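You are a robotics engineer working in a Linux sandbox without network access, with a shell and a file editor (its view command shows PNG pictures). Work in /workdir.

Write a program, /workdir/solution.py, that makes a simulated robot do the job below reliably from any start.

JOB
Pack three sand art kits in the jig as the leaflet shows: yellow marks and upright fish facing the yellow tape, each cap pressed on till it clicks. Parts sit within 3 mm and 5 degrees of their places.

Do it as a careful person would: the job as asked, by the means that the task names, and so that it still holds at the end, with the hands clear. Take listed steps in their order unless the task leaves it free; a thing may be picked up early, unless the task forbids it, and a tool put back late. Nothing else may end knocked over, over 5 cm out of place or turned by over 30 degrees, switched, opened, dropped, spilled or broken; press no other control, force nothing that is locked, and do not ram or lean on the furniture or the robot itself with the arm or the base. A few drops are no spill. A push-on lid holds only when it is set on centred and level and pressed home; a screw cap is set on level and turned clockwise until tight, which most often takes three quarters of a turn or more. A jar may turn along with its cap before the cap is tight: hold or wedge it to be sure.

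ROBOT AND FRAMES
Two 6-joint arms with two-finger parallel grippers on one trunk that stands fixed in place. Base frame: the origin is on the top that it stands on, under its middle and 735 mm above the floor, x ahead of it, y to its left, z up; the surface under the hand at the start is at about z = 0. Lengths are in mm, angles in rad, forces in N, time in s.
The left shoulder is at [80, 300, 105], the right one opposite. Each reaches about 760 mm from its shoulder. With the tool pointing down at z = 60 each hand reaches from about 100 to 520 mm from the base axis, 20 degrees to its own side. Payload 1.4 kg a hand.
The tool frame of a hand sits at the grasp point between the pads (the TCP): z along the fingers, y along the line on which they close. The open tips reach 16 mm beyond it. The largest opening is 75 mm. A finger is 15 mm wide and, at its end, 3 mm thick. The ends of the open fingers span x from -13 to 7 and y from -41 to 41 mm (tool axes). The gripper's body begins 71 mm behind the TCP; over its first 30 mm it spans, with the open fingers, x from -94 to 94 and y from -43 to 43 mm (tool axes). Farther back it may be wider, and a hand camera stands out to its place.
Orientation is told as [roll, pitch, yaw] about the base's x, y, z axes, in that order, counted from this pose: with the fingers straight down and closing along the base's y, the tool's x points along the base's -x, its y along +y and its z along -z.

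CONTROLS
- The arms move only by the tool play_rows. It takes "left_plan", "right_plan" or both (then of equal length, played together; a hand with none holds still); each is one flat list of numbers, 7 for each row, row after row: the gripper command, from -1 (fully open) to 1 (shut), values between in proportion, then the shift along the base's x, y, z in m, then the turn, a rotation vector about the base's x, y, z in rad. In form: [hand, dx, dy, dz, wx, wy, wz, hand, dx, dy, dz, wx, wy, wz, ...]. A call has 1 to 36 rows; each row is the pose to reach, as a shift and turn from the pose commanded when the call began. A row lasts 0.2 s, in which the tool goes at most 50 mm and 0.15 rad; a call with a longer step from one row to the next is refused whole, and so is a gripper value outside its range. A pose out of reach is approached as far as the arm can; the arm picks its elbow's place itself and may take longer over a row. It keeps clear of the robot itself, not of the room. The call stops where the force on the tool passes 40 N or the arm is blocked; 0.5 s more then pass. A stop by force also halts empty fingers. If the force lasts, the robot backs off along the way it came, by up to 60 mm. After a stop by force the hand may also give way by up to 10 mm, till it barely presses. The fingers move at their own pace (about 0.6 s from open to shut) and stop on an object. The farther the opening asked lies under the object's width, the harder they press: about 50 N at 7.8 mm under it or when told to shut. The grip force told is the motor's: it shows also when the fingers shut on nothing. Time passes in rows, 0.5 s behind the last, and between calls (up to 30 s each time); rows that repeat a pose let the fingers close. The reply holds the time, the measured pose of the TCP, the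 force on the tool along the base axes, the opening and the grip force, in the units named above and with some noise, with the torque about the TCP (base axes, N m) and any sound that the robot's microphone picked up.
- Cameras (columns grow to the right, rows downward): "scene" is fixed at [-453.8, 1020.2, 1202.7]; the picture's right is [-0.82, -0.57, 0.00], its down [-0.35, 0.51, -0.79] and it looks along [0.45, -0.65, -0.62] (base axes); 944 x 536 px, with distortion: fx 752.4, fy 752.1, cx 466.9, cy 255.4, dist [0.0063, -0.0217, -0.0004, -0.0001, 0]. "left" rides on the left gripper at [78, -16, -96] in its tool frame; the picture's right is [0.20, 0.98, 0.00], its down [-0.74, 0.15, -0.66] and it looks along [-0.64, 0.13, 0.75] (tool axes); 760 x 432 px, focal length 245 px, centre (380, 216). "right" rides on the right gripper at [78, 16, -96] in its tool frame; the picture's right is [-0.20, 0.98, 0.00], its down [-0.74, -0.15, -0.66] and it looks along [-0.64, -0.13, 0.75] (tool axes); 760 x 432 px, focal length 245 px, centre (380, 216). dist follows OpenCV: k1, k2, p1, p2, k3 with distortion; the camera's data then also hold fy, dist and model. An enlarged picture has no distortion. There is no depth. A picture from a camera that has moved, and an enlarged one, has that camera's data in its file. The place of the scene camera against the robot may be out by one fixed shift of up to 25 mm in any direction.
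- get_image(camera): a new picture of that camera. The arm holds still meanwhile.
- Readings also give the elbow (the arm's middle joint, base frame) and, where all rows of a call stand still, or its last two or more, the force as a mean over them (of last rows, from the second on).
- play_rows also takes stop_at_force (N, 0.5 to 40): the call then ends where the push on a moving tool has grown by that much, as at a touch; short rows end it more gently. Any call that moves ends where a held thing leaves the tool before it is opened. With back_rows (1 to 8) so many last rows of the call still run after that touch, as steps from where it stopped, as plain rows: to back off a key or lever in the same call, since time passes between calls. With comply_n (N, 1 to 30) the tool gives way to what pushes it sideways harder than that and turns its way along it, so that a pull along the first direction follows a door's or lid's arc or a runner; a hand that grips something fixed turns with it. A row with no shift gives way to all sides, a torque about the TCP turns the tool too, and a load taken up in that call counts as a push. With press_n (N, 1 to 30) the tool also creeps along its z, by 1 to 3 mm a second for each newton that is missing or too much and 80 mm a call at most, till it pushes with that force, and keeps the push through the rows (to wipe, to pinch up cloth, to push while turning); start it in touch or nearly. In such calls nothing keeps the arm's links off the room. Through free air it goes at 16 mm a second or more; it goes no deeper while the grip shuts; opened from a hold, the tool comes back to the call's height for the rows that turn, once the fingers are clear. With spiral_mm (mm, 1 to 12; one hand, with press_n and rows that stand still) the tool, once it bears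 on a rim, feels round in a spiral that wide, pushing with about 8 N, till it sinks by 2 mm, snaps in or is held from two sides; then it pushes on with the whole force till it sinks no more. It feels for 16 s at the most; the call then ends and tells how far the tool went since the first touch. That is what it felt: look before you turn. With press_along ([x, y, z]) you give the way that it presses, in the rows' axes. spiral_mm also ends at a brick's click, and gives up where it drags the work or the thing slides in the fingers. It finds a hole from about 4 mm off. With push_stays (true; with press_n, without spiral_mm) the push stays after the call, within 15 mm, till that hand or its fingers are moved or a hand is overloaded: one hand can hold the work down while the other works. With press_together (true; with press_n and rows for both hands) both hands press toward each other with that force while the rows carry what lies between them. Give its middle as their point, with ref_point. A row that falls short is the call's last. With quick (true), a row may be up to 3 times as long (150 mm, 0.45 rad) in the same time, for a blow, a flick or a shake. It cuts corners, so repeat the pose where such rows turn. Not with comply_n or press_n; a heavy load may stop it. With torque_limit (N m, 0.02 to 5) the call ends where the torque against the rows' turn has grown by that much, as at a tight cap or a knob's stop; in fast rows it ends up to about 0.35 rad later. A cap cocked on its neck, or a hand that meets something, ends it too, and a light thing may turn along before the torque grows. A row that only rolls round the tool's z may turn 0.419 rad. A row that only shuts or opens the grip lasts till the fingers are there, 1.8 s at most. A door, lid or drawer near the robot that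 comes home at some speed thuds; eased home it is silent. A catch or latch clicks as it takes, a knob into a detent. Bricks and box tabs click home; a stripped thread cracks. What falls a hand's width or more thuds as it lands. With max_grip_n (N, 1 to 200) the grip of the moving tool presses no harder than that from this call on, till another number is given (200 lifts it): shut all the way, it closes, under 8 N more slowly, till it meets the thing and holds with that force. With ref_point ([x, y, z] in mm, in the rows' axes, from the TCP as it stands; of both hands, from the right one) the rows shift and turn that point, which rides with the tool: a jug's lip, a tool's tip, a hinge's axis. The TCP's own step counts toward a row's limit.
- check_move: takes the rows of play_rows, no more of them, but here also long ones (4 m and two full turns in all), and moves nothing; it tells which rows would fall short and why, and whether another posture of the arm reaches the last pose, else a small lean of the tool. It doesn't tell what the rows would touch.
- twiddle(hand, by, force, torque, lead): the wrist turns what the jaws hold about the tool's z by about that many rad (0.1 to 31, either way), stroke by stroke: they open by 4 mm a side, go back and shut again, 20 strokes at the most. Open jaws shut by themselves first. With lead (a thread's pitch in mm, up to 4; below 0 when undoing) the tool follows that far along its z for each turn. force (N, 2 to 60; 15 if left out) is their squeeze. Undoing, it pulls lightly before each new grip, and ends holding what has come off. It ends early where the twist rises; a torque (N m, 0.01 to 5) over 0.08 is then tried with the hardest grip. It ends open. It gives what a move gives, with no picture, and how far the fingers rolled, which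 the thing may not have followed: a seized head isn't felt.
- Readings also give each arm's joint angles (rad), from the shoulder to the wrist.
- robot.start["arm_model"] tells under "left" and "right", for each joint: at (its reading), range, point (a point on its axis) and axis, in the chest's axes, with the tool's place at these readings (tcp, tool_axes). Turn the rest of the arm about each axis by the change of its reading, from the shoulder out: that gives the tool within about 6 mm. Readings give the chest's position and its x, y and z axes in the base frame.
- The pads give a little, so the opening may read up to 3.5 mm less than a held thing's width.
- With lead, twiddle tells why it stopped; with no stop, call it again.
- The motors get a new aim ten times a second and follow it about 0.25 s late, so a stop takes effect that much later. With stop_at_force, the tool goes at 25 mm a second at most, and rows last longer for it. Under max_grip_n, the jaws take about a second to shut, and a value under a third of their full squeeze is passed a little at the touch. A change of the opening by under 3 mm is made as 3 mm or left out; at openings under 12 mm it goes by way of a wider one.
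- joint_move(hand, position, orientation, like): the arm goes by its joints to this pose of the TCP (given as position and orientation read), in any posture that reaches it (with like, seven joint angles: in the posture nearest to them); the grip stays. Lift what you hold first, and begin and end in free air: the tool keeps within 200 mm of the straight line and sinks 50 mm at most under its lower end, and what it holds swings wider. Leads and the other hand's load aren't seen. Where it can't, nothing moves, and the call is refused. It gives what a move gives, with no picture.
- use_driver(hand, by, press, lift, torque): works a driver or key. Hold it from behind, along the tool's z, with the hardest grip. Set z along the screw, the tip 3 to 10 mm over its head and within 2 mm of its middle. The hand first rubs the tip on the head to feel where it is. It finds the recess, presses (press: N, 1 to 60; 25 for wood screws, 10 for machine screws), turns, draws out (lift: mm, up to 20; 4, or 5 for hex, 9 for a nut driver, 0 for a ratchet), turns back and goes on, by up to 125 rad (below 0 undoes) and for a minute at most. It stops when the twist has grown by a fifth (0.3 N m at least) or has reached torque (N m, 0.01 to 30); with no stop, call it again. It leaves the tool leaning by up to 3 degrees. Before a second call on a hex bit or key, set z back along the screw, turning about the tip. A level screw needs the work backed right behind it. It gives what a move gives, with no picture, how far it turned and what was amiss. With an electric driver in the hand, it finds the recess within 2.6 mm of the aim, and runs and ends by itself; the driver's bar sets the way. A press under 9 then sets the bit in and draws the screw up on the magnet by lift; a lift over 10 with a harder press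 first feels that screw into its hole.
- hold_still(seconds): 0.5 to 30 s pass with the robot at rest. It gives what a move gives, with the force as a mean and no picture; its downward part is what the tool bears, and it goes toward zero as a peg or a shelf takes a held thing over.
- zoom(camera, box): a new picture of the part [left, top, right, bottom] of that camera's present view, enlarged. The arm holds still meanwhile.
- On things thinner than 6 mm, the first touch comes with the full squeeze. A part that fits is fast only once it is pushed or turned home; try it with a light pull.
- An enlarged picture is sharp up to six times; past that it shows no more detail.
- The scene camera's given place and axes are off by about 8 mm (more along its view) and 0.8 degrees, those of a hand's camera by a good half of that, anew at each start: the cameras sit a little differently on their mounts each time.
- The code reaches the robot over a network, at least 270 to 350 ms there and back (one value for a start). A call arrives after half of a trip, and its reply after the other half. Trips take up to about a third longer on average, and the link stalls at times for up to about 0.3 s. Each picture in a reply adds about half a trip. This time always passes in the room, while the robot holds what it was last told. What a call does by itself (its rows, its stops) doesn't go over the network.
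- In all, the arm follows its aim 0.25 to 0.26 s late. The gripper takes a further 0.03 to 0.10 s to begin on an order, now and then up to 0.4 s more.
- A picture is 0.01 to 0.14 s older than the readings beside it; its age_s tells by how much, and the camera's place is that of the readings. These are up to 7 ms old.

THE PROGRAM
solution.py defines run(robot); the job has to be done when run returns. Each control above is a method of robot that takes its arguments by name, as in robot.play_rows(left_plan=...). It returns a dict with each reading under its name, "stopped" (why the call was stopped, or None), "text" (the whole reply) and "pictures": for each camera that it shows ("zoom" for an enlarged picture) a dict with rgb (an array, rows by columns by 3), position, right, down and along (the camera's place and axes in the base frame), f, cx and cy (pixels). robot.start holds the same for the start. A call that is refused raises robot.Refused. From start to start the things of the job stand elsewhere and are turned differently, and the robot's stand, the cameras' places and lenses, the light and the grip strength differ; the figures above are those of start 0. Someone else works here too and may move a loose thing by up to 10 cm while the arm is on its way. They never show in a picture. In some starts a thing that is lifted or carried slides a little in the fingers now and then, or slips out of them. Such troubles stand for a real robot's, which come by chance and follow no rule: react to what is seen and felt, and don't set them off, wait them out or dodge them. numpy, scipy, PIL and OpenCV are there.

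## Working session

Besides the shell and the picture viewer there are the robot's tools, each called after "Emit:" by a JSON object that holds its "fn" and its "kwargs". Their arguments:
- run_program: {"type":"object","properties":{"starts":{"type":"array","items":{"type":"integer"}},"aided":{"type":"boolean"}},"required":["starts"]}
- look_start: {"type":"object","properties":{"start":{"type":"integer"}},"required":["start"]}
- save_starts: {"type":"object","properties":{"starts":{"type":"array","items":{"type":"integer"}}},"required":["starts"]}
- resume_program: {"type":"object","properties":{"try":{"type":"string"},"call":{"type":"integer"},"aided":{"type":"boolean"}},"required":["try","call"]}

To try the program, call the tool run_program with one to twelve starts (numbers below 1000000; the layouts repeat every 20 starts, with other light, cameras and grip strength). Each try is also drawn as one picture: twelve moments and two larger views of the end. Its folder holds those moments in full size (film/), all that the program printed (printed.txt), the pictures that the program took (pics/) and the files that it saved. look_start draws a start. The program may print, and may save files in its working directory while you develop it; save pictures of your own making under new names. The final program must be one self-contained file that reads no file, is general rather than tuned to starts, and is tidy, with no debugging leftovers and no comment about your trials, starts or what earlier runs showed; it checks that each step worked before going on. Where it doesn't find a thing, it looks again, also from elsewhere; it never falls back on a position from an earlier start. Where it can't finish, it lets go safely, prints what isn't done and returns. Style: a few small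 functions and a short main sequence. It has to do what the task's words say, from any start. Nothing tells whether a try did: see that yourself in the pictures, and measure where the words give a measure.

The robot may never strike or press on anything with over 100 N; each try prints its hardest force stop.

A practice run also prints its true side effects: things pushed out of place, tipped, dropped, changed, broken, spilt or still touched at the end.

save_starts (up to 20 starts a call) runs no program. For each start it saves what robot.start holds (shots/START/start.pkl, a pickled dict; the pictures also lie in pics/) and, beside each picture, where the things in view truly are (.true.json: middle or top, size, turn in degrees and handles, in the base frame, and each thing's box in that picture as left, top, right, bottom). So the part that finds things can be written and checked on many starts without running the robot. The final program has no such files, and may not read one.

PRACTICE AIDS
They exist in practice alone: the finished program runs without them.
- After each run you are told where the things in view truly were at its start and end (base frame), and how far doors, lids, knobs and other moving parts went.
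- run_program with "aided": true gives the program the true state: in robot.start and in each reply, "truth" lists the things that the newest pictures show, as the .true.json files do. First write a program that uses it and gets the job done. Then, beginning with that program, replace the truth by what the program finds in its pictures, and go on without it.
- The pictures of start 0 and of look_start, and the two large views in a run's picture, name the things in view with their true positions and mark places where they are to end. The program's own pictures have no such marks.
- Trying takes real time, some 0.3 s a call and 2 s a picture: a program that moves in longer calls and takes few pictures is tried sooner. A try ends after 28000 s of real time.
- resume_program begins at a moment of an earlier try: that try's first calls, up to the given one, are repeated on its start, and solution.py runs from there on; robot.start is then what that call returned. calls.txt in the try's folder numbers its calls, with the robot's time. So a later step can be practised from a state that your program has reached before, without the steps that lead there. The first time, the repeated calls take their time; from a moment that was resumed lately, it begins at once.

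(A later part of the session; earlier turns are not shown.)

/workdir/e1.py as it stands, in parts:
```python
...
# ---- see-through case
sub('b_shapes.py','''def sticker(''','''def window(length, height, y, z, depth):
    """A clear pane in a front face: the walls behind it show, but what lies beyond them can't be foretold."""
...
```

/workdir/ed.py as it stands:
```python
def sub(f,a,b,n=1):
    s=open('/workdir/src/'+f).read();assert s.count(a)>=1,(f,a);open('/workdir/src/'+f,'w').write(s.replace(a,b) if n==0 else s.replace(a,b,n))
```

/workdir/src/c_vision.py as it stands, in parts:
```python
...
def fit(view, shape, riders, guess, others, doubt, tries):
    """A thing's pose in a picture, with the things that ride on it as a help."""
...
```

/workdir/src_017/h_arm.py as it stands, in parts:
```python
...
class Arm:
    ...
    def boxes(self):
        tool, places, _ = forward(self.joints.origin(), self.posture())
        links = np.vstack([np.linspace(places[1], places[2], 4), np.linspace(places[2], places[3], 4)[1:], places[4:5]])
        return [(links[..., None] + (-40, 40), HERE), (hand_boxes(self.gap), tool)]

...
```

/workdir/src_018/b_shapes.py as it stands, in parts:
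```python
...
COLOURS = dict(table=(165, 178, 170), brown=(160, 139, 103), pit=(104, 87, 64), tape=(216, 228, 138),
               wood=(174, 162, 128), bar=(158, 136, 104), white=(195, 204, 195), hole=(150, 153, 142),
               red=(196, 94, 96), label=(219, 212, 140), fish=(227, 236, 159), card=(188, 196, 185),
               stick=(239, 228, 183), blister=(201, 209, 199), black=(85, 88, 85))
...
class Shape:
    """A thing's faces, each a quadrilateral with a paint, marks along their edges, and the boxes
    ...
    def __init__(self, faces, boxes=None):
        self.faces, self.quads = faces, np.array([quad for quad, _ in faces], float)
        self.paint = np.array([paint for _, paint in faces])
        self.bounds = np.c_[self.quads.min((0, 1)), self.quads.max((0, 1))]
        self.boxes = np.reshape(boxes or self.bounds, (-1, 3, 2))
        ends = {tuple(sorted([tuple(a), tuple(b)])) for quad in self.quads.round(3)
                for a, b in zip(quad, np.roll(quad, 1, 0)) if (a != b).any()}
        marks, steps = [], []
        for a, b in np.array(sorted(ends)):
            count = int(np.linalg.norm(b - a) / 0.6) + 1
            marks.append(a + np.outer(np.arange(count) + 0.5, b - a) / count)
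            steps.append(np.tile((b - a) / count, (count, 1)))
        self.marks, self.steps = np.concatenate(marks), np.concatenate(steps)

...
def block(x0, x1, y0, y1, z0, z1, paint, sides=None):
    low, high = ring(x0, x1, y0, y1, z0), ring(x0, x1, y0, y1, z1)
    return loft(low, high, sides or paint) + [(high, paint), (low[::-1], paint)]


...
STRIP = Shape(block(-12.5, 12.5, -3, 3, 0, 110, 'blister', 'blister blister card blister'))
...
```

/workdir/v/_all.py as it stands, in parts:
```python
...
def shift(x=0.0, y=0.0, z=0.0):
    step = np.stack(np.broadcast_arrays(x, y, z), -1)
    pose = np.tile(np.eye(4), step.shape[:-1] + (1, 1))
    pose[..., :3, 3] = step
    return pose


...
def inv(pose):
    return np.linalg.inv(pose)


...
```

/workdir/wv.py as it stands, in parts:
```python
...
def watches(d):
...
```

View /workdir/v/a.png

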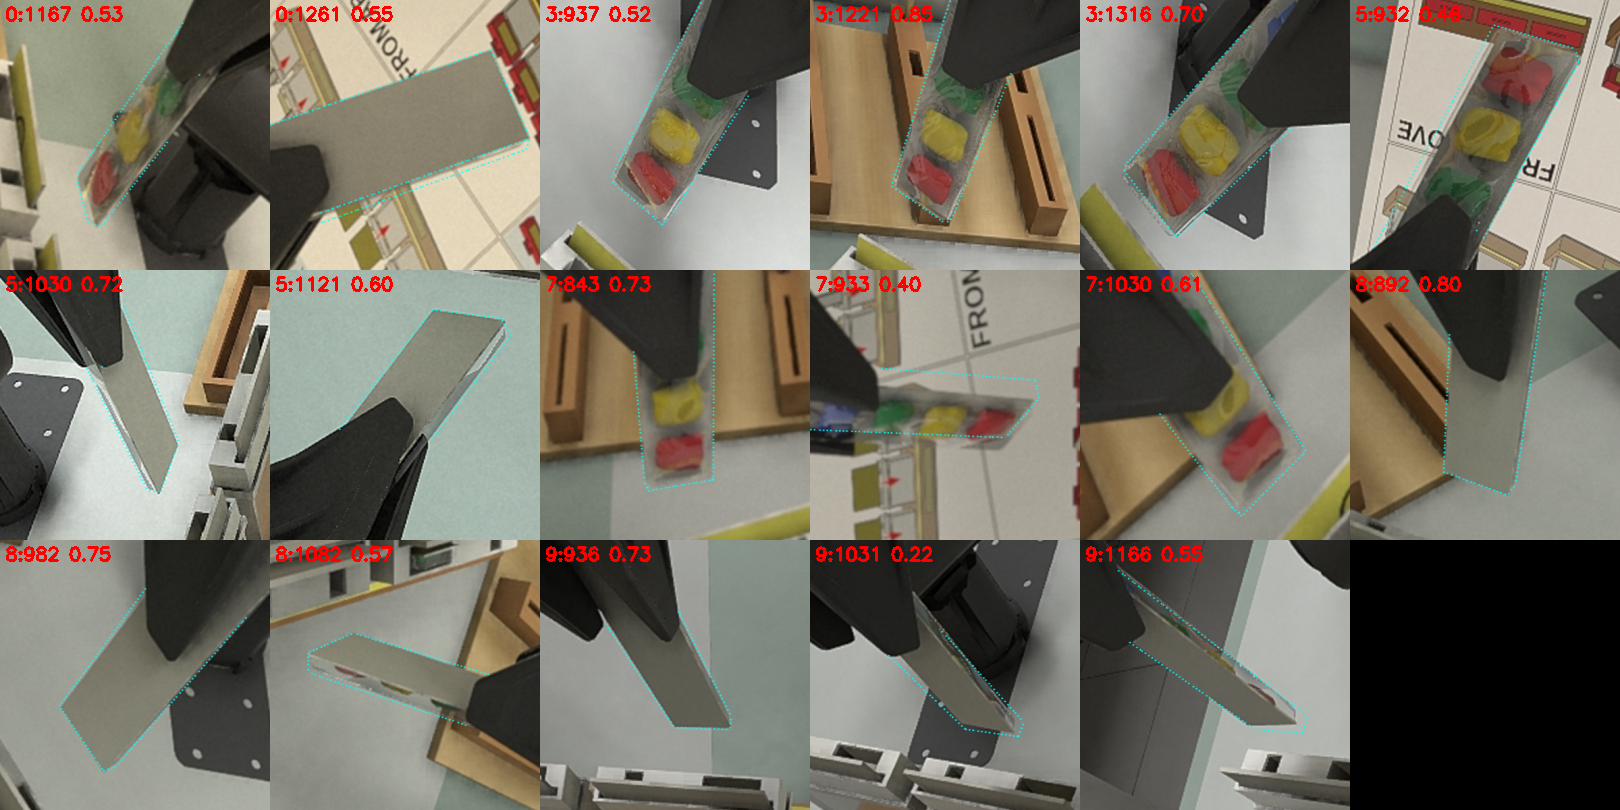

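```bash
cd /workdir && python - <<'E'
from ed import sub
sub('b_shapes.py','''        self.bounds = np.c_[self.quads.min((0, 1)), self.quads.max((0, 1))]
        self.boxes = np.reshape(boxes or self.bounds, (-1, 3, 2))
''','''        self.boxes = np.reshape(boxes or np.c_[self.quads.min((0, 1)), self.quads.max((0, 1))], (-1, 3, 2))
        self.bounds = np.c_[self.boxes.min((0, 2)), self.boxes.max((0, 2))]
''')
E
cat > sv2.py <<'E'
from ev import *
import re
COLOURS.update(s1=(170,60,60),s2=(180,165,60),s3=(55,115,65),s4=(70,90,170))
B=[(-12.5,12.5,-3,3,0,110)]
M=dict(box=STRIP,card=Shape(block(-12.5,12.5,2.2,3,0,110,'card'),B),
 thick=Shape(block(-12.5,12.5,1,3,0,110,'card'),B),
 inset=Shape(block(-12.5,12.5,2.2,3,0,110,'card')+block(-10,10,-3,2.2,3,107,'blister'),B),
 lumps=Shape(block(-12.5,12.5,2.2,3,0,110,'card')+sum([block(-7.5,7.5,-1,2.2,z-6.5,z+6.5,c) for z,c in zip((12,33.5,55,76.5),'s1 s2 s3 s4'.split())],[]),B))
D={'watch':[],'take':[],'hold':[]}
for d in sorted(glob.glob('/workdir/runs/018*')):
    r,W=watches(d);wk={ks[0] for ks in W};mode=None
    for l in open(d+'/log.txt'):
        if l.startswith('!!') and 'strip' in l: break
        if l.startswith('>>'): mode=l.split()[1];arm=l.split()[2] if mode in('take','put') else None
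        if l.startswith('#'): own=arm and arm in l if mode else None
        if l.startswith('    fit') and ' STRIP ' in l:
            k=int(re.findall(r'fit\[(\d+)',l)[0])
            if k in wk: D['watch'].append((r,k))
            elif own and mode=='take': D['take'].append((r,k))
            elif own and mode=='put': D['hold'].append((r,k))
for kind,S in D.items():
    G=[r.get(k) for r,k in S[:45]];print(kind,len(G))
    for name,shape in M.items():
        if name not in sys.argv[1:]: continue
        a=[]
        for vs,_,riders,g,others,doubt,f in G:
            f0=fit(vs[0],shape,[],g,[(shape if s is STRIP else s,p) for s,p in others],doubt,2);vs[0].blurs={}
            st=(inv(g)@f0.pose@shift(z=55))[:3,3]-(0,0,55);a.append([f0.merit,f0.count,*st])
        a=np.array(a);print(f'  {name:6}',np.percentile(a[:,0],[0,10,50,90]).round(2),np.median(a[:,1]),'step mean',a[:,2:].mean(0),'sd',a[:,2:].std(0))
E
export OMP_NUM_THREADS=1 OPENBLAS_NUM_THREADS=1; (python sv2.py box card thick > v/e1.txt & python sv2.py inset lumps > v/e2.txt; wait); cat v/e1.txt v/e2.txt
```

```text
watch 15
  box    [0.2  0.43 0.57 0.75] 116.0 step mean [-0.19 -0.63  0.62] sd [0.9  1.52 1.16]
  card   [0.44 0.58 0.72 0.86] 142.0 step mean [-0.33 -1.    0.86] sd [1.03 1.73 1.29]
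  thick  [0.41 0.55 0.72 0.83] 132.0 step mean [-0.3  -0.97  0.78] sd [0.8  1.67 1.47]
take 45
  box    [0.45 0.61 0.7  0.81] 254.0 step mean [ 0.02  0.33 -0.25] sd [0.6  1.14 1.  ]
  card   [0.38 0.49 0.65 0.9 ] 238.0 step mean [ 0.04 -0.94  0.48] sd [0.57 0.96 0.86]
  thick  [0.42 0.49 0.59 0.85] 243.0 step mean [-0.11 -0.62  0.24] sd [0.69 0.88 0.91]
hold 32
  box    [0.5  0.58 0.73 0.81] 170.5 step mean [0.05 0.29 1.08] sd [0.85 1.25 4.47]
  card   [0.39 0.46 0.63 0.79] 170.5 step mean [-0.08 -0.45  0.36] sd [0.4  1.48 0.79]
  thick  [-0.01  0.43  0.6   0.78] 174.5 step mean [ 0.04 -0.31  0.3 ] sd [0.37 1.62 0.74]
watch 15
  inset  [0.44 0.61 0.74 0.88] 143.0 step mean [-0.25 -0.85  0.95] sd [1.03 1.84 1.54]
  lumps  [0.21 0.37 0.55 0.84] 213.0 step mean [-0.27 -1.17  0.55] sd [1.03 1.83 1.13]
take 45
  inset  [0.48 0.55 0.72 0.82] 270.0 step mean [-0.06 -0.66  0.37] sd [0.6  0.92 0.96]
  lumps  [0.29 0.31 0.38 0.47] 300.0 step mean [-0.5  -0.91  0.15] sd [1.57 1.08 0.57]
hold 32
  inset  [0.29 0.53 0.69 0.81] 170.5 step mean [-0.14 -0.15 -0.25] sd [1.03 1.04 2.54]
  lumps  [0.14 0.2  0.28 0.42] 300.0 step mean [-0.02 -0.34 -0.35] sd [0.52 1.   1.63]
```

```bash
cd /workdir && wc -l src/*.py && cat src/a_head.py src/b_shapes.py src/c_vision.py
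```

```text
   75 src/a_head.py
  116 src/b_shapes.py
  227 src/c_vision.py
   42 src/d_kinematics.py
  132 src/e_belief.py
  103 src/f_room.py
  158 src/g_plan.py
  163 src/h_arm.py
  122 src/i_cell.py
   74 src/j_survey.py
  344 src/k_act.py
 1556 total
"""Packs three sand art kits in the jig, in the order of the leaflet.

Lengths are in mm.  A pose is a 4x4 matrix.  A part's own frame stands in the middle of its foot:
x to the right as seen from its front, y to its back, z up.
"""
import contextlib
import functools
import itertools
from collections import namedtuple

import cv2
import numpy as np
from scipy.optimize import linear_sum_assignment
from scipy.spatial.transform import Rotation

RNG = np.random.default_rng(0)


class Setback(Exception):
    """A step didn't work; the robot takes stock and plans anew."""


# ---------------------------------------------------------------- poses

def shift(x=0.0, y=0.0, z=0.0):
    step = np.stack(np.broadcast_arrays(x, y, z), -1)
    pose = np.tile(np.eye(4), step.shape[:-1] + (1, 1))
    pose[..., :3, 3] = step
    return pose


def turn(axis, degrees):
    pose = np.eye(4)
    pose[:3, :3] = Rotation.from_euler(axis, degrees, degrees=True).as_matrix()
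    return pose


def twist(step):
    """The poses for steps of the form [x, y, z, rotation vector]."""
    step = np.asarray(step, float)
    pose = np.zeros(step.shape[:-1] + (4, 4))
    pose[..., :3, :3] = Rotation.from_rotvec(step[..., 3:].reshape(-1, 3)).as_matrix().reshape(step.shape[:-1] + (3, 3))
    pose[..., :3, 3], pose[..., 3, 3] = step[..., :3], 1
    return pose


def untwist(pose):
    return np.concatenate([pose[..., :3, 3], Rotation.from_matrix(pose[..., :3, :3]).as_rotvec()], -1)


def inv(pose):
    return np.linalg.inv(pose)


def dot(a, b):
    return (a * b).sum(-1)


def apply(pose, points):
    return points @ np.swapaxes(pose[..., :3, :3], -1, -2) + pose[..., None, :3, 3]


def separation(a, b, lever=70):
    """How far poses are apart; a turn counts as it moves the end of a lever."""
    return np.linalg.norm(untwist(inv(a) @ b) * np.repeat((1, lever), 3), axis=-1)


def spread(frame, mm=1.0, degrees=np.degrees(1)):
    """Six columns: steps of these sizes along and about the axes of a frame."""
    axes, origin = frame[:3, :3], frame[:3, 3]
    steps = np.block([[axes, np.cross(origin, axes.T).T], [np.zeros((3, 3)), axes]])
    return steps * np.r_[np.ones(3) * mm, np.ones(3) * np.radians(degrees)]


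HERE, NOWHERE, DOWN, UP = np.eye(4), shift(z=-9000), turn('y', 180), np.array([0.0, 0.0, 1.0])


# ---------------------------------------------------------------- shapes

COLOURS = dict(table=(165, 178, 170), brown=(160, 139, 103), pit=(104, 87, 64), tape=(216, 228, 138),
               wood=(174, 162, 128), bar=(158, 136, 104), white=(195, 204, 195), hole=(150, 153, 142),
               red=(196, 94, 96), label=(219, 212, 140), fish=(227, 236, 159), card=(188, 196, 185),
               stick=(239, 228, 183), blister=(201, 209, 199), black=(85, 88, 85))
OPPONENT = np.array([[0.09, 0.09, 0.09], [1, -1, 0], [0.32, 0.32, -0.64]], np.float32).T


class Shape:
    """A thing's faces, each a quadrilateral with a paint, marks along their edges, and the boxes
    (x0, x1, y0, y1, z0, z1) that it fills."""

    def __init__(self, faces, boxes=None):
        self.faces, self.quads = faces, np.array([quad for quad, _ in faces], float)
        self.paint = np.array([paint for _, paint in faces])
        self.boxes = np.reshape(boxes or np.c_[self.quads.min((0, 1)), self.quads.max((0, 1))], (-1, 3, 2))
        self.bounds = np.c_[self.boxes.min((0, 2)), self.boxes.max((0, 2))]
        ends = {tuple(sorted([tuple(a), tuple(b)])) for quad in self.quads.round(3)
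                for a, b in zip(quad, np.roll(quad, 1, 0)) if (a != b).any()}
        marks, steps = [], []
        for a, b in np.array(sorted(ends)):
            count = int(np.linalg.norm(b - a) / 0.6) + 1
            marks.append(a + np.outer(np.arange(count) + 0.5, b - a) / count)
            steps.append(np.tile((b - a) / count, (count, 1)))
        self.marks, self.steps = np.concatenate(marks), np.concatenate(steps)

    def carrying(self, riders):
        return Shape(self.faces + [face for shape, pose in riders for face in placed(shape.faces, pose)]) if riders else self


def ring(x0, x1, y0, y1, z):
    return np.array([[x0, y0, z], [x1, y0, z], [x1, y1, z], [x0, y1, z]], float)


def loft(low, high, paints):
    """The faces between two rings; of a box, these are its front, right, back and left."""
    paints = itertools.cycle(paints.split())
    return [([low[i - 1], low[i], high[i], high[i - 1]], next(paints)) for i in np.roll(range(len(low)), -1)]


def block(x0, x1, y0, y1, z0, z1, paint, sides=None):
    low, high = ring(x0, x1, y0, y1, z0), ring(x0, x1, y0, y1, z1)
    return loft(low, high, sides or paint) + [(high, paint), (low[::-1], paint)]


def hollow(x, y, length, width, top, depth, bevel, paint, inside):
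    """An opening in a top face, with a bevelled mouth."""
    mouth, neck, floor = [ring(x - length / 2 - b, x + length / 2 + b, y - width / 2 - b, y + width / 2 + b, z)
                          for b, z in ((bevel, top), (0, top - bevel), (0, top - depth))]
    return ([(mouth, 'opening'), (floor, inside)] + loft(floor[::-1], neck[::-1], inside)
            + (loft(neck[::-1], mouth[::-1], paint) if bevel else []))


def window(length, height, y, z, depth):
    """A clear pane in a front face: the walls behind it show, but what lies beyond them can't be foretold."""
    mouth, floor, *walls = placed(hollow(0, z, length, height, -y, depth, 0, 'white', 'white'), turn('x', 90))
    return [mouth, (floor[0], 'clear'), *walls]


def sticker(x0, x1, y, z0, z1, paint):
    """A patch on a front face."""
    return [([[x0, y, z0], [x1, y, z0], [x1, y, z1], [x0, y, z1]], paint)]


def rod(radius, length, paint):
    angles = np.arange(12) * np.pi / 6
    low = np.c_[radius * np.cos(angles), radius * np.sin(angles), np.zeros(12)]
    high = low + (0, 0, length)
    fans = [[0, i, i + 1, i + 2] for i in range(1, 11, 2)]
    return loft(low, high, paint) + [(high[fan], paint) for fan in fans] + [(low[fan[::-1]], paint) for fan in fans]


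def placed(faces, pose):
    return [(apply(pose, np.array(quad, float)), paint) for quad, paint in faces]


ROWS = (-80, 0, 80)
POCKETS = (-110, 0, 110)
JIG = Shape(block(-167.5, 167.5, -40, 40, 0, 40, 'brown') + sticker(-65.4, 65.4, -40.05, 9.8, 30.6, 'label')
            + [(ring(-160.4, 160.4, -37.15, -24.95, 40.05), 'tape')]
            + [face for x in POCKETS for face in hollow(x, 0, 95.1, 19.95, 40, 29.5, 2.25, 'brown', 'pit')])
RACK = Shape(block(-105, 105, -115, 115, 0, 8.5, 'wood')
             + [face for y in ROWS for face in block(-100, 100, y - 11, y + 11, 8.5, 33.5, 'bar')
                + hollow(-50, y, 88.9, 4.8, 33.5, 21, 0, 'bar', 'pit') + hollow(33, y, 28.9, 8.5, 33.5, 21, 0, 'bar', 'pit')],
             [(-105, 105, -115, 115, 0, 8.5)] + [(-100, 100, y - 11, y + 11, 0, 33.5) for y in ROWS])
TRAY = Shape(block(-114.5, 114.5, -114.5, 114.5, 0, 9, 'wood')
             + [face for y in ROWS for face in block(4, 112, y - 17, y + 17, 9, 25, 'bar')
                + hollow(58, y, 97, 22.4, 25, 14, 0, 'bar', 'pit')],
             [(-114.5, 114.5, -114.5, 114.5, 0, 9)] + [(4, 112, y - 17, y + 17, 0, 25) for y in ROWS])
CASE = Shape(block(-47, 47, -9.5, 9.5, 0, 89.1, 'white')
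             + [face for yaw in (0, 180) for face in placed(window(90, 87, -9.5, 45.5, 19), turn('z', yaw))]
             + block(-49, 49, -11.35, 11.35, 89.1, 93.6, 'white') + sticker(-30, 30, -11.4, 89.4, 93.3, 'tape')
             + block(-47, 47, -9.6, 9.6, 93.6, 108, 'white') + hollow(0, 5.6, 87.6, 3.8, 108, 14, 0.7, 'white', 'hole')
             + hollow(-22, -2.73, 28.7, 9.3, 108, 14, 0.7, 'white', 'hole')
             + hollow(28.05, -2.71, 8.3, 9.3, 108, 14, 0.7, 'white', 'hole'))
BOARD = Shape(block(-42.5, 42.5, -1, 1, 0, 117, 'white', 'fish white card white'))
STRIP = Shape(block(-12.5, 12.5, -3, 3, 0, 110, 'blister', 'blister blister card blister'))
STICK = Shape(rod(3, 112, 'stick'))
CAP = Shape(block(-49.5, 49.5, -12, 12, 0, 32.5, 'red') + block(-18, 18, -1.3, 1.3, 32.5, 47.5, 'red')
            + [face for yaw in (0, 180) for face in placed(sticker(-35.1, 35.1, -12.1, 4.9, 27, 'label'), turn('z', yaw))],
            [(-49.5, 49.5, -12, 12, 0, 32.5), (-18, 18, -1.3, 1.3, 0, 47.5)])
LINK = Shape(block(-38, 38, -38, 38, -30, 290, 'clear'))


@functools.cache
def fingers(gap):
    """The gripper in its tool frame, as the hand's camera sees it."""
    rings = [np.array([[far, 0, z], [near, 0, z], [near, thick, z], [far, min(thick, 4), z]]) for z, near, far, thick
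             in ((-63, 7.5, -75, 25), (-45, 7.5, -48.9, 20.05), (-10.6, 7.15, -26.2, 6.33), (16, 6.05, -6.25, 2.66))]
    faces = placed(loft(*rings[:2], 'clear') + loft(*rings[1:3], 'black') + loft(*rings[2:], 'black')
                   + [(rings[3], 'black')], shift(y=gap / 2))
    return Shape(faces + [(quad[::-1] * (1, -1, 1), paint) for quad, paint in faces]
                 + block(-94, 15, -43, 43, -100, -63, 'clear') + block(-80, -8, -36, 36, -260, -100, 'clear'))


# ---------------------------------------------------------------- seeing

PP = dict(k=4, e=0.012, faint=0.12, a=0, b=1, w=0.02, r=0.7)
Fit = namedtuple('Fit', 'merit count share pose weight pull')


class View:
    """A picture and the pose of its camera."""

    def __init__(self, picture, camera=None):
        self.camera, self.pose = camera, np.eye(4)
        axes = np.stack([picture['right'], picture['down'], picture['along']], 1)
        self.pose[:3, :3], self.pose[:3, 3] = Rotation.from_matrix(axes).as_matrix(), picture['position']
        self.f, self.centre = picture['f'], np.array([picture['cx'], picture['cy']]) - 0.5
        self.rgb = picture['rgb'].astype(np.float32)
        self.size = np.array(self.rgb.shape[1::-1])
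        self.blurs = {}

    def pixels(self, points):
        """Where points, given in the camera's frame, lie in the picture."""
        return points[..., :2] / np.maximum(points[..., 2:], 1.0) * self.f + self.centre

    def rays(self, pixels):
        return np.c_[(pixels - self.centre) / self.f, np.ones(len(pixels))]

    def shows(self, points):
        pixels = self.pixels(points)
        return (points[..., 2] > 15) & np.all((pixels > 3) & (pixels < self.size - 4), -1)

    def sample(self, pixels, blur, feature=np.asarray):
        if (blur, feature) not in self.blurs:
            self.blurs[blur, feature] = feature(cv2.GaussianBlur(self.rgb, (0, 0), blur))
        return cv2.remap(self.blurs[blur, feature], pixels.astype(np.float32), None, cv2.INTER_LINEAR,
                         borderMode=cv2.BORDER_REPLICATE)


def tone(rgb):
    """Brightness and two hues, whose differences depend on neither exposure nor colour cast.
    Brightness counts for little, as shadows change it."""
    return np.log(rgb + np.float32(12)) @ OPPONENT


def slant(rgb):
    """Cosine and sine of twice the angle at which an edge runs, whichever of its sides is brighter."""
    down, right = np.gradient(np.log(rgb + np.float32(12)), axis=(0, 1))
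    xx, yy, xy = dot(right, right), dot(down, down), dot(right, down)
    floor = np.float32(PP['k']) * np.median(xx + yy) + np.float32(PP['e']) ** 2
    return cv2.merge([xx - yy, 2 * xy]) / (xx + yy + floor)[..., None]


class Backdrop:
    """What a camera should see round some rays, of things that stand on the table."""

    def __init__(self, things, camera, rays, margin):
        quads = np.concatenate([apply(inv(camera) @ pose, shape.quads) for shape, pose in things])
        paint = np.concatenate([shape.paint for shape, _ in things])
        normal = np.cross(quads[:, 2] - quads[:, 0], quads[:, 3] - quads[:, 1])
        normal /= np.linalg.norm(normal, axis=1, keepdims=True)
        offset = dot(normal, quads[:, 0])
        seen = (offset < 0) & (quads[..., 2].max(1) > 0)
        seen &= (quads[..., :2] > quads[..., 2:] * (rays[:, :2].min(0) - margin)).any(1).all(1)
        seen &= (quads[..., :2] < quads[..., 2:] * (rays[:, :2].max(0) + margin)).any(1).all(1)
        self.sides = np.cross(np.roll(quads, -1, 1), quads)[seen].transpose(1, 2, 0).astype(np.float32)
        self.normal, self.offset = normal[seen].astype(np.float32), offset[seen].astype(np.float32)
        self.opening = paint[seen] == 'opening'
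        light = np.where(paint[seen] == 'black', 1, 0.79 + 0.21 * np.maximum(normal[seen] @ camera[2, :3], 0))
        colours = np.array([COLOURS.get(name, (np.nan,) * 3) for name in paint[seen]]).reshape(-1, 3)
        self.tones = tone(np.vstack([colours * light[:, None], COLOURS['table']]))

    def cast(self, rays):
        """The depth and the tone that each ray meets; the tone is NaN where it can't be foretold."""
        rays = rays.astype(np.float32)
        within = np.all([rays @ side >= 0 for side in self.sides], 0)
        depth = np.where(within, self.offset / np.minimum(rays @ self.normal.T, -1e-9), np.inf)
        for column in np.flatnonzero(self.opening):
            rows = np.flatnonzero(within[:, column])
            level = depth[rows, column, None]
            depth[rows] = np.where((depth[rows] > level - 0.01) & (depth[rows] < level + 0.01), np.inf, depth[rows])
        depth = np.c_[depth, np.full(len(rays), 1e9)]
        return depth.min(1), self.tones[depth.argmin(1)]


def in_sight(view, shape, pose, others):
    """The share of a thing that is in the picture and not behind other things."""
    points = apply(inv(view.pose) @ pose, shape.marks[::len(shape.marks) // 200 + 1])
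    rays = view.rays(view.pixels(points))
    return (view.shows(points) & (Backdrop(others, view.pose, rays, 0).cast(rays)[0] > points[:, 2] - 8)).mean()


def outline(view, shape, pose, others, reach, count):
    """Points on a thing's visible edges: their places in its frame, the normals in the picture and
    the change of tone between `reach` pixels to either side."""
    local = inv(view.pose) @ pose
    points = apply(local, shape.marks)
    pixels = view.pixels(points)
    step = view.pixels(points + shape.steps @ local[:3, :3].T) - pixels
    length = (np.linalg.norm(step, axis=1) + 1e-9) * view.shows(points)
    pitch = max(3.0, length.sum() / (8 * count))
    chosen = np.flatnonzero(np.diff(np.floor(np.cumsum(length) / pitch), prepend=0))
    if not len(chosen):
        return np.zeros((0, 3)), np.zeros((0, 2)), np.zeros((0, 3))
    rays = view.rays(pixels[chosen])
    backdrop = Backdrop([(shape, pose)] + others, view.pose, rays, (reach + 3) / view.f)
    chosen = chosen[backdrop.cast(rays)[0] > points[chosen, 2] - 0.3]
    normal = step[chosen, ::-1] * (-1, 1) / length[chosen, None]
    ahead, behind, *wide = [backdrop.cast(view.rays(pixels[chosen] + normal * r))[1]
                            for r in (reach, -reach, reach + 3, -reach - 3)]
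    change = ahead - behind
    useful = np.flatnonzero((np.linalg.norm(change, axis=1) > 0.025) & np.isfinite(sum(wide)[:, 0]))
    useful = useful[np.unique(np.linspace(0, len(useful) - 1, min(count, len(useful))).astype(int))]
    return shape.marks[chosen[useful]], normal[useful], change[useful].astype(np.float32)


def agreement(view, poses, edges, reach):
    """For each pose, from -1 to 1, how well the picture shows the outline there."""
    marks, normal, change = edges
    if len(marks) < 8:
        return np.zeros(len(poses))
    local = (inv(view.pose) @ poses).astype(np.float32)
    x, y, z = [local[:, row] @ np.c_[marks, np.ones(len(marks))].T.astype(np.float32) for row in range(3)]
    scale = np.float32(view.f) / np.maximum(z, 1)
    pixels = cv2.merge([x * scale, y * scale])
    ahead, behind = [view.sample(pixels + np.float32(view.centre + normal * r), reach / 2, tone) for r in (reach, -reach)]
    seen = cv2.split(ahead - behind)
    size = dot(change, change)
    match = 2 * sum(a * b for a, b in zip(seen, change.T)) / (sum(a * a for a in seen) + size + 0.001)
    faint, (across, down) = size < PP['faint'] ** 2, normal.T.astype(np.float32)
    cos, sin = cv2.split(view.sample(pixels + np.float32(view.centre), reach / 2, slant))
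    match = np.where(faint, PP['a'] * match + PP['b'] * (cos * (across ** 2 - down ** 2) + sin * 2 * across * down), match)
    weight = np.clip(size, PP['w'], 0.03)
    return match @ weight / weight.sum()


def search(view, shape, guess, others, doubt):
    """Narrows a cloud of poses round a guess down to the one that fits the picture best."""
    marks = outline(view, shape, guess, others, 2, 60)[0]
    if len(marks) < 8:
        return guess
    cloud = RNG.normal(size=(3000, doubt.shape[1]))
    moved = view.pixels(apply(inv(view.pose) @ guess @ twist(cloud[:200] @ doubt.T), marks))
    width = np.median(np.linalg.norm(moved - np.median(moved, 0), axis=2))
    extent = np.ptp(np.median(moved, 0), axis=0).max()
    reach, best = 2.0 ** np.clip(np.round(np.log2(min(width / 3, extent / 16) + 1e-6)), 1, 4), guess
    while reach >= 2:
        edges = outline(view, shape, best, others, reach, 130)
        for _ in range(3):
            poses = guess @ twist(cloud @ doubt.T)
            score = agreement(view, poses, edges, reach) - 0.003 * dot(cloud, cloud)
            order = np.argsort(-score)[:40]
            best, elite = poses[order[0]], cloud[order]
            pick = RNG.integers(40, size=(3, 700))
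            cloud = np.vstack([elite, elite[pick[0]] + RNG.uniform(0, 0.7, (700, 1)) * (elite[pick[1]] - elite[pick[2]])
                               + RNG.normal(size=(700, cloud.shape[1])) * 0.25 * reach / max(width, reach)])
        reach /= 2
    return best


def edge_offsets(view, pose, edges):
    """For each outline point: how it moves across the edge with the pose, and the places and
    strengths of the like edges that the picture shows near it."""
    marks, normal, change = edges
    local = inv(view.pose) @ pose
    pixels = view.pixels(apply(local, marks))
    moved = view.pixels(apply(local @ twist(np.diag([1e-2] * 3 + [1e-4] * 3)), marks)) - pixels
    slope = np.einsum('knc,nc->nk', moved, normal) / ([1e-2] * 3 + [1e-4] * 3)
    across = np.arange(-7, 7.1, 0.5)
    line = pixels[:, None] + across[:, None] * normal[:, None]
    profile = sum(view.sample(line + k * normal[:, None, ::-1] * (-1, 1), 0.8) for k in (-2, 0, 2)) / 3
    rise = np.gradient(profile, 0.5, axis=1) / (profile.mean(1, keepdims=True) + 12) @ OPPONENT
    size = np.linalg.norm(change, axis=1, keepdims=True)
    rise = np.maximum(np.einsum('nsc,nc->ns', rise, change / size), PP['r'] * abs(rise[..., 0]) * (size < PP['faint']))
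    before, here, after = rise[:, :-2], rise[:, 1:-1], rise[:, 2:]
    peak = (here > before) & (here >= after) & (here > 0.002)
    place = across[1:-1] + 0.25 * (after - before) / np.maximum(2 * here - before - after, 1e-6)
    return slope, np.where(peak, place, 99), np.where(peak, here ** 2 / (here ** 2 + 0.012 ** 2 + (0.1 * size) ** 2), 0)


def refine(view, shape, guess, pose, others, doubt):
    """Fits a thing's edges to a fraction of a pixel, weighed against the guess and its doubt.  Also gives
    what the picture alone tells of the step from the guess: an information matrix and vector."""
    prior = inv(doubt @ doubt.T + np.diag([1e-6] * 3 + [1e-10] * 3))
    weight, pull = np.zeros((6, 6)), np.zeros(6)
    for widths in ((2.5, 2, 1.5, 1.2), (1.5, 1.2, 1, 0.8, 0.8)):
        edges = outline(view, shape, pose, others, 1, 400)
        if not len(edges[0]):
            break
        slope, place, strength = edge_offsets(view, pose, edges)
        away, step = untwist(inv(guess) @ pose), np.zeros(6)
        for width in np.repeat(widths, 2):
            share = strength * np.exp(-0.5 * ((place - (slope @ step)[:, None]) / width) ** 2)
            total = share.sum(1) + 1e-9
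            aim, trust = (share * place).sum(1) / total, total / (total + 0.15) / 2.5 ** 2
            weight, pull = slope.T * trust @ slope, slope.T @ (trust * (aim + slope @ away))
            step = np.linalg.solve(weight + prior, pull) - away
        pose = pose @ twist(step)
    return pose, weight, pull


def fit(view, shape, riders, guess, others, doubt, tries):
    """A thing's pose in a picture, with the things that ride on it as a help."""
    whole, fits = shape.carrying(riders), []
    while len(fits) < tries and not any(found.merit > 0.7 for found in fits):
        start = search(view, whole, guess, others, doubt)
        carried = [(rider, start @ local) for rider, local in riders]
        pose, weight, pull = refine(view, shape, guess, start, others + carried, doubt)
        edges = outline(view, whole, pose, others, 2, 300)
        merit = agreement(view, pose[None], edges, 2)[0] * min(len(edges[0]) / 90, 1)
        fits.append(Fit(merit, len(edges[0]), in_sight(view, whole, pose, others), pose, weight, pull))
    return max(fits, key=lambda found: found.merit)


def hunt(view, shape, rests, area):
    """The likeliest poses of a thing that lies somewhere in an area (x0, x1, y0, y1), turned any way."""
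    size, found = np.ptp(shape.bounds, axis=1).max(), []
    xs, ys = [np.arange(low + (high - low) % size / 2, high + 1, size) for low, high in np.reshape(area, (2, 2))]
    cloud = twist(RNG.uniform(-0.5, 0.5, (2500, 6)) * (size, size, 0, 0, 0, np.radians(30)))
    for x, y, yaw, rest in itertools.product(xs, ys, range(0, 360, 30), rests):
        middle = apply(inv(view.pose), np.array([[x, y, 0]]))
        if view.shows(middle)[0]:
            reach = max(2, round(size / 30 * view.f / middle[0, 2]))
            local = turn('z', yaw) @ rest
            poses = shift(x, y) @ cloud @ local
            scores = agreement(view, poses, outline(view, shape, shift(x, y) @ local, [], reach, 50), reach)
            found.append((scores.max(), poses[scores.argmax()]))
    return [pose for _, pose in sorted(found, key=lambda pair: -pair[0])[:10]]
```

```bash
cd /workdir && cat src/e_belief.py src/f_room.py
```

```text
# ---------------------------------------------------------------- what is where

class Belief:
    """One Kalman filter over the poses of all frames: things, arms and cameras."""

    def __init__(self):
        self.frames, self.cov = [], np.zeros((0, 0))

    def slope(self, thing, viewer):
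        """How a frame, as seen from another, moves along its own axes with each unknown."""
        slope = np.zeros((6, len(self.cov)))
        for frame, sign in ((thing, 1), (viewer, -1)):
            while frame:
                slope[:, frame.index] += sign * frame.screws()
                frame = frame.parent
        return spread(inv(thing.world())) @ slope

    def doubt(self, thing, viewer):
        slope = self.slope(thing, viewer)
        return np.linalg.cholesky(slope @ self.cov @ slope.T + np.diag([1e-4] * 3 + [1e-8] * 3))

    def learn(self, thing, viewer, found):
        """Takes in a fit; however sharp the picture, it is trusted to 0.25 mm and 0.2 degrees at best."""
        slope, floor = self.slope(thing, viewer), spread(HERE, 0.25, 0.2) ** 2
        shared = self.cov @ slope.T
        gain = shared @ inv(np.eye(6) + found.weight @ (slope @ shared + floor))
        self.cov = self.cov - gain @ found.weight @ shared.T
        self.cov = (self.cov + self.cov.T) / 2
        step = gain @ found.pull
        for frame in self.frames:
            frame.nudge(step[frame.index])


class Frame:
    """A pose on a parent frame, with six unknowns in the belief."""

    def __init__(self, belief, parent, local, doubt):
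        self.belief, self.index = belief, slice(len(belief.cov), len(belief.cov) + 6)
        belief.frames.append(self)
        belief.cov = np.pad(belief.cov, (0, 6))
        self.put(parent, local, doubt)

    def put(self, parent, local, doubt):
        self.parent, self.local = parent, local
        self.belief.cov[self.index] = self.belief.cov[:, self.index] = 0
        self.loosen(doubt)

    def loosen(self, doubt):
        self.belief.cov[self.index, self.index] += doubt @ doubt.T

    def fade(self, keep, doubt):
        """Lets an error that doesn't last give way to a new one."""
        self.local = twist(untwist(self.local) * keep)
        self.belief.cov[self.index] *= keep
        self.belief.cov[:, self.index] *= keep
        self.loosen(doubt * np.sqrt(1 - keep ** 2))

    def rides(self, frame):
        return self.parent is frame or bool(self.parent and self.parent.rides(frame))

    def world(self):
        return self.parent.world() @ self.local if self.parent else self.local

    def screws(self):
        return spread(self.world())

    def nudge(self, step):
        self.local = self.local @ twist(step)


class Joints(Frame):
    """An arm's six joints; the unknowns are the errors of their readings."""

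    def __init__(self, belief, base):
        self.read, self.error = np.zeros(6), np.zeros(6)
        super().__init__(belief, base, None, np.diag(np.radians([1.5, 1.5, 1.5, 2.5, 2.5, 3])))

    def origin(self):
        return self.parent.local[:3, 3]

    def world(self):
        return forward(self.origin(), self.read + self.error)[0]

    def screws(self):
        _, places, axes = forward(self.origin(), self.read + self.error)
        return np.r_[np.cross(places, axes).T, axes.T]

    def nudge(self, step):
        self.error = self.error + step


class Thing(Frame):
    """A frame with a shape.  A part must rise by `depth` to come free; it has a `seat` once it is put in,
    and is `home` once it is known to be all the way down."""

    def __init__(self, belief, shape, parent, local, doubt, depth=0):
        self.shape, self.depth, self.seat, self.home, self.last = shape, depth, None, False, None
        super().__init__(belief, parent, local, doubt)

    def settle(self, seat):
        self.put(seat.parent, seat.local, spread(HERE, (0.6, 0.6, 0.8), (1, 0.6, 0.6)))
        self.seat, self.depth = seat, seat.depth

    def proud(self):
        """How far the part stands above its seat."""
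        return self.local[2, 3] - self.seat.local[2, 3]

    def lose(self):
        """Forgets all but where the thing was last."""
        self.last, self.seat = self.last if self.lost() else self.world(), None
        self.put(None, NOWHERE, np.zeros((6, 6)))

    def lost(self):
        return self.world()[2, 3] < NOWHERE[2, 3] / 2


class Camera(Frame):
    def __init__(self, belief, robot, name, parent, mount, doubt):
        self.robot, self.name, self.lens = robot, name, View(robot.start['pictures'][name])
        super().__init__(belief, parent, inv(mount) @ self.lens.pose, doubt)

    def picture(self, points=None):
        """A new view; with points, it is enlarged round them."""
        if points is None:
            return View(self.robot.get_image(camera=self.name)['pictures'][self.name], self)
        pixels, size = self.lens.pixels(apply(inv(self.world()), points)), self.lens.size
        half = size / 2 * np.clip(((np.ptp(pixels, axis=0) + 25) / size).max(), 0.25, 0.8)
        middle = np.clip((pixels.min(0) + pixels.max(0)) / 2, half, size - half)
        box = np.r_[middle - half, middle + half].round().astype(int).tolist()
        return View(self.robot.zoom(camera=self.name, box=box)['pictures']['zoom'], self)


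# ---------------------------------------------------------------- keeping clear

FINGER_BALLS = np.array([(x, radius, z, radius) for z, radius, row in (
    (13, 3, (-3.5, 3)), (7, 3.2, (-9.5, -3, 3.5)), (0, 4, (-14, -5, 3)), (-9, 5, (-20, -9, 2)), (-20, 6.5, (-27, -13, 1)),
    (-33, 8.5, (-33, -16, -1)), (-48, 11, (-44, -23, -2)), (-68, 13, (-84, -58, -30, 3))) for x in row], float)
BODY_BALLS = np.array([(x, y, -81, 16) for x in (-82, -56, -28, 0) for y in (-28, 0, 28)]
                      + [(-44, 0, z, 34) for z in (-115, -145, -175)], float)
CAMERA_BALLS = np.array([(83, 15, -102, 19), (58, 11, -112, 11), (36, 7, -118, 11), (12, 3, -124, 11)], float)
HAND_BOXES = np.reshape([(-12, 7, -1, 1, 6, 16), (-22, 7, -4, 4, -6, 6), (-35, 8, -11, 11, -24, -6),
                         (-52, 8, -20, 20, -48, -24), (-96, 16, -26, 26, -98, -48), (-78, -10, -8, 8, -250, -98),
                         (-10, 100, -12, 12, -135, -85)], (-1, 3, 2))
LINK_RADII = np.array([45, 42, 42, 42, 42, 42, 60, 38])
BULK = len(LINK_RADII) + len(CAMERA_BALLS) + len(BODY_BALLS)


def hand_boxes(gap):
    return HAND_BOXES + np.outer((0, 1, 0), (-1, 1)) * (gap / 2 + 3)


def hand_balls(side, gap):
    """The gripper and its camera as balls (x, y, z, radius) in the tool frame; the fingers come last."""
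    finger = FINGER_BALLS + (0, gap / 2, 0, 0)
    return np.vstack([CAMERA_BALLS * (1, -side, 1, 1), BODY_BALLS, finger, finger * (1, -1, 1, 1)])


def part_balls(shape, local):
    """A held part as balls in the tool frame."""
    radius = shape.bounds[1, 1]
    grid = itertools.product(*[np.linspace(low + radius, high - radius, int((high - low) / 18) + 1)
                               for low, high in shape.bounds])
    return np.array([(*point, radius) for point in apply(local, np.array(list(grid)))])


def arm_balls(base, joints, balls):
    """For each posture, the middles and radii of balls that cover the cranked forearm, the wrist
    and what the tool carries.  The first BULK of them leave out the fingers."""
    tool, places, axes = forward(base, joints)
    elbow, wrist, last = np.moveaxis(places[..., 2:5, :], -2, 0)
    crank = elbow + 0.23 * np.cross(wrist - elbow, axes[..., 1, :])
    motor = wrist + 40 * axes[..., 4, :] + 0.3 * (last - wrist)
    links = np.stack([elbow, *np.linspace(crank, wrist, 5), motor, last], -2)
    return np.concatenate([links, apply(tool, balls[:, :3])], -2), np.r_[LINK_RADII, balls[:, 3]]


class Obstacles:
    """Some boxes, each set with its pose, and some balls."""

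    def __init__(self, things, balls=np.zeros((0, 4))):
        things = things + [(balls[:, :3, None] + (0, 0), HERE)]
        boxes = np.concatenate([boxes for boxes, _ in things])
        poses = np.concatenate([np.tile(pose, (len(boxes), 1, 1)) for boxes, pose in things])
        self.radii = np.r_[np.zeros(len(boxes) - len(balls)), balls[:, 3]].astype(np.float32)
        self.half = (np.ptp(boxes, axis=2) / 2).astype(np.float32)
        self.into = inv(poses @ shift(*boxes.mean(2).T)).astype(np.float32)

    def distance(self, points):
        """How far each point is from the nearest of them; below zero, it's inside."""
        flat = points.reshape(-1, 3).T.astype(np.float32)
        nearest = np.full(flat.shape[1], np.inf, np.float32)
        for into, half, radius in zip(self.into, self.half, self.radii):
            out = abs(into[:3, :3] @ flat + into[:3, 3:]) - half[:, None]
            nearest = np.minimum(nearest, np.sqrt((np.maximum(out, 0) ** 2).sum(0)) + np.minimum(out.max(0), 0) - radius)
        return nearest.reshape(points.shape[:-1])

    def clearance(self, arm, joints, balls):
        """For each posture, the least room round the arm and the balls that its tool carries."""
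        places = forward(arm.joints.origin(), joints)[1]
        points, radii = arm_balls(arm.joints.origin(), joints, balls)
        room = np.minimum(self.distance(points), points[..., 2]) - radii
        upper = (places[:, 2:3] - places[:, 1:2]) / UPPER_ARM
        offset = points[:, len(LINK_RADII):] - places[:, 1:2]
        own = np.linalg.norm(offset - upper * np.clip(dot(offset, upper), 0, UPPER_ARM)[..., None], axis=2)
        ahead = dot(places[:, 4] - places[:, 0], places[:, 1] - places[:, 0]) / 20
        return np.min([room.min(1), (own - balls[:, 3] - 42).min(1), ahead - 30], 0)


def find_way(start, goal, free):
    """Postures that lead from start to goal and are all free, found by growing a tree from each end."""
    def line(a, b):
        return np.linspace(a, b, int(abs(b - a).max() / 0.03) + 2)

    def grow(tree, aim):
        path = min(tree, key=lambda path: np.linalg.norm((path[-1] - aim) * (2, 2, 2, 1, 1, 1)))
        steps = line(path[-1], aim)
        good = free(steps)
        tree.append(np.vstack([path, steps if good.all() else steps[:good.argmin() * 3 // 4]]))
        return tree[-1]

    trees, aim = [[start[None]], [goal[None]]], goal
    for attempt in range(600):
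        ours = grow(trees[attempt % 2], aim)
        theirs = grow(trees[1 - attempt % 2], ours[-1])
        if np.allclose(ours[-1], theirs[-1]):
            way = np.vstack([ours, theirs[::-1]])[::1 - 2 * (attempt % 2)]
            for _ in range(60 if attempt else 0):
                a, b = np.sort(RNG.integers(-5, len(way) + 5, 2)).clip(0, len(way) - 1)
                if a < b and free(line(way[a], way[b])).all():
                    way = np.vstack([way[:a], line(way[a], way[b]), way[b + 1:]])
            return way
        aim = np.clip(start + (goal - start) * RNG.random() + RNG.normal(size=6) * 0.7, LOWER + 0.1, UPPER - 0.1)
    raise Setback('no free way')
```

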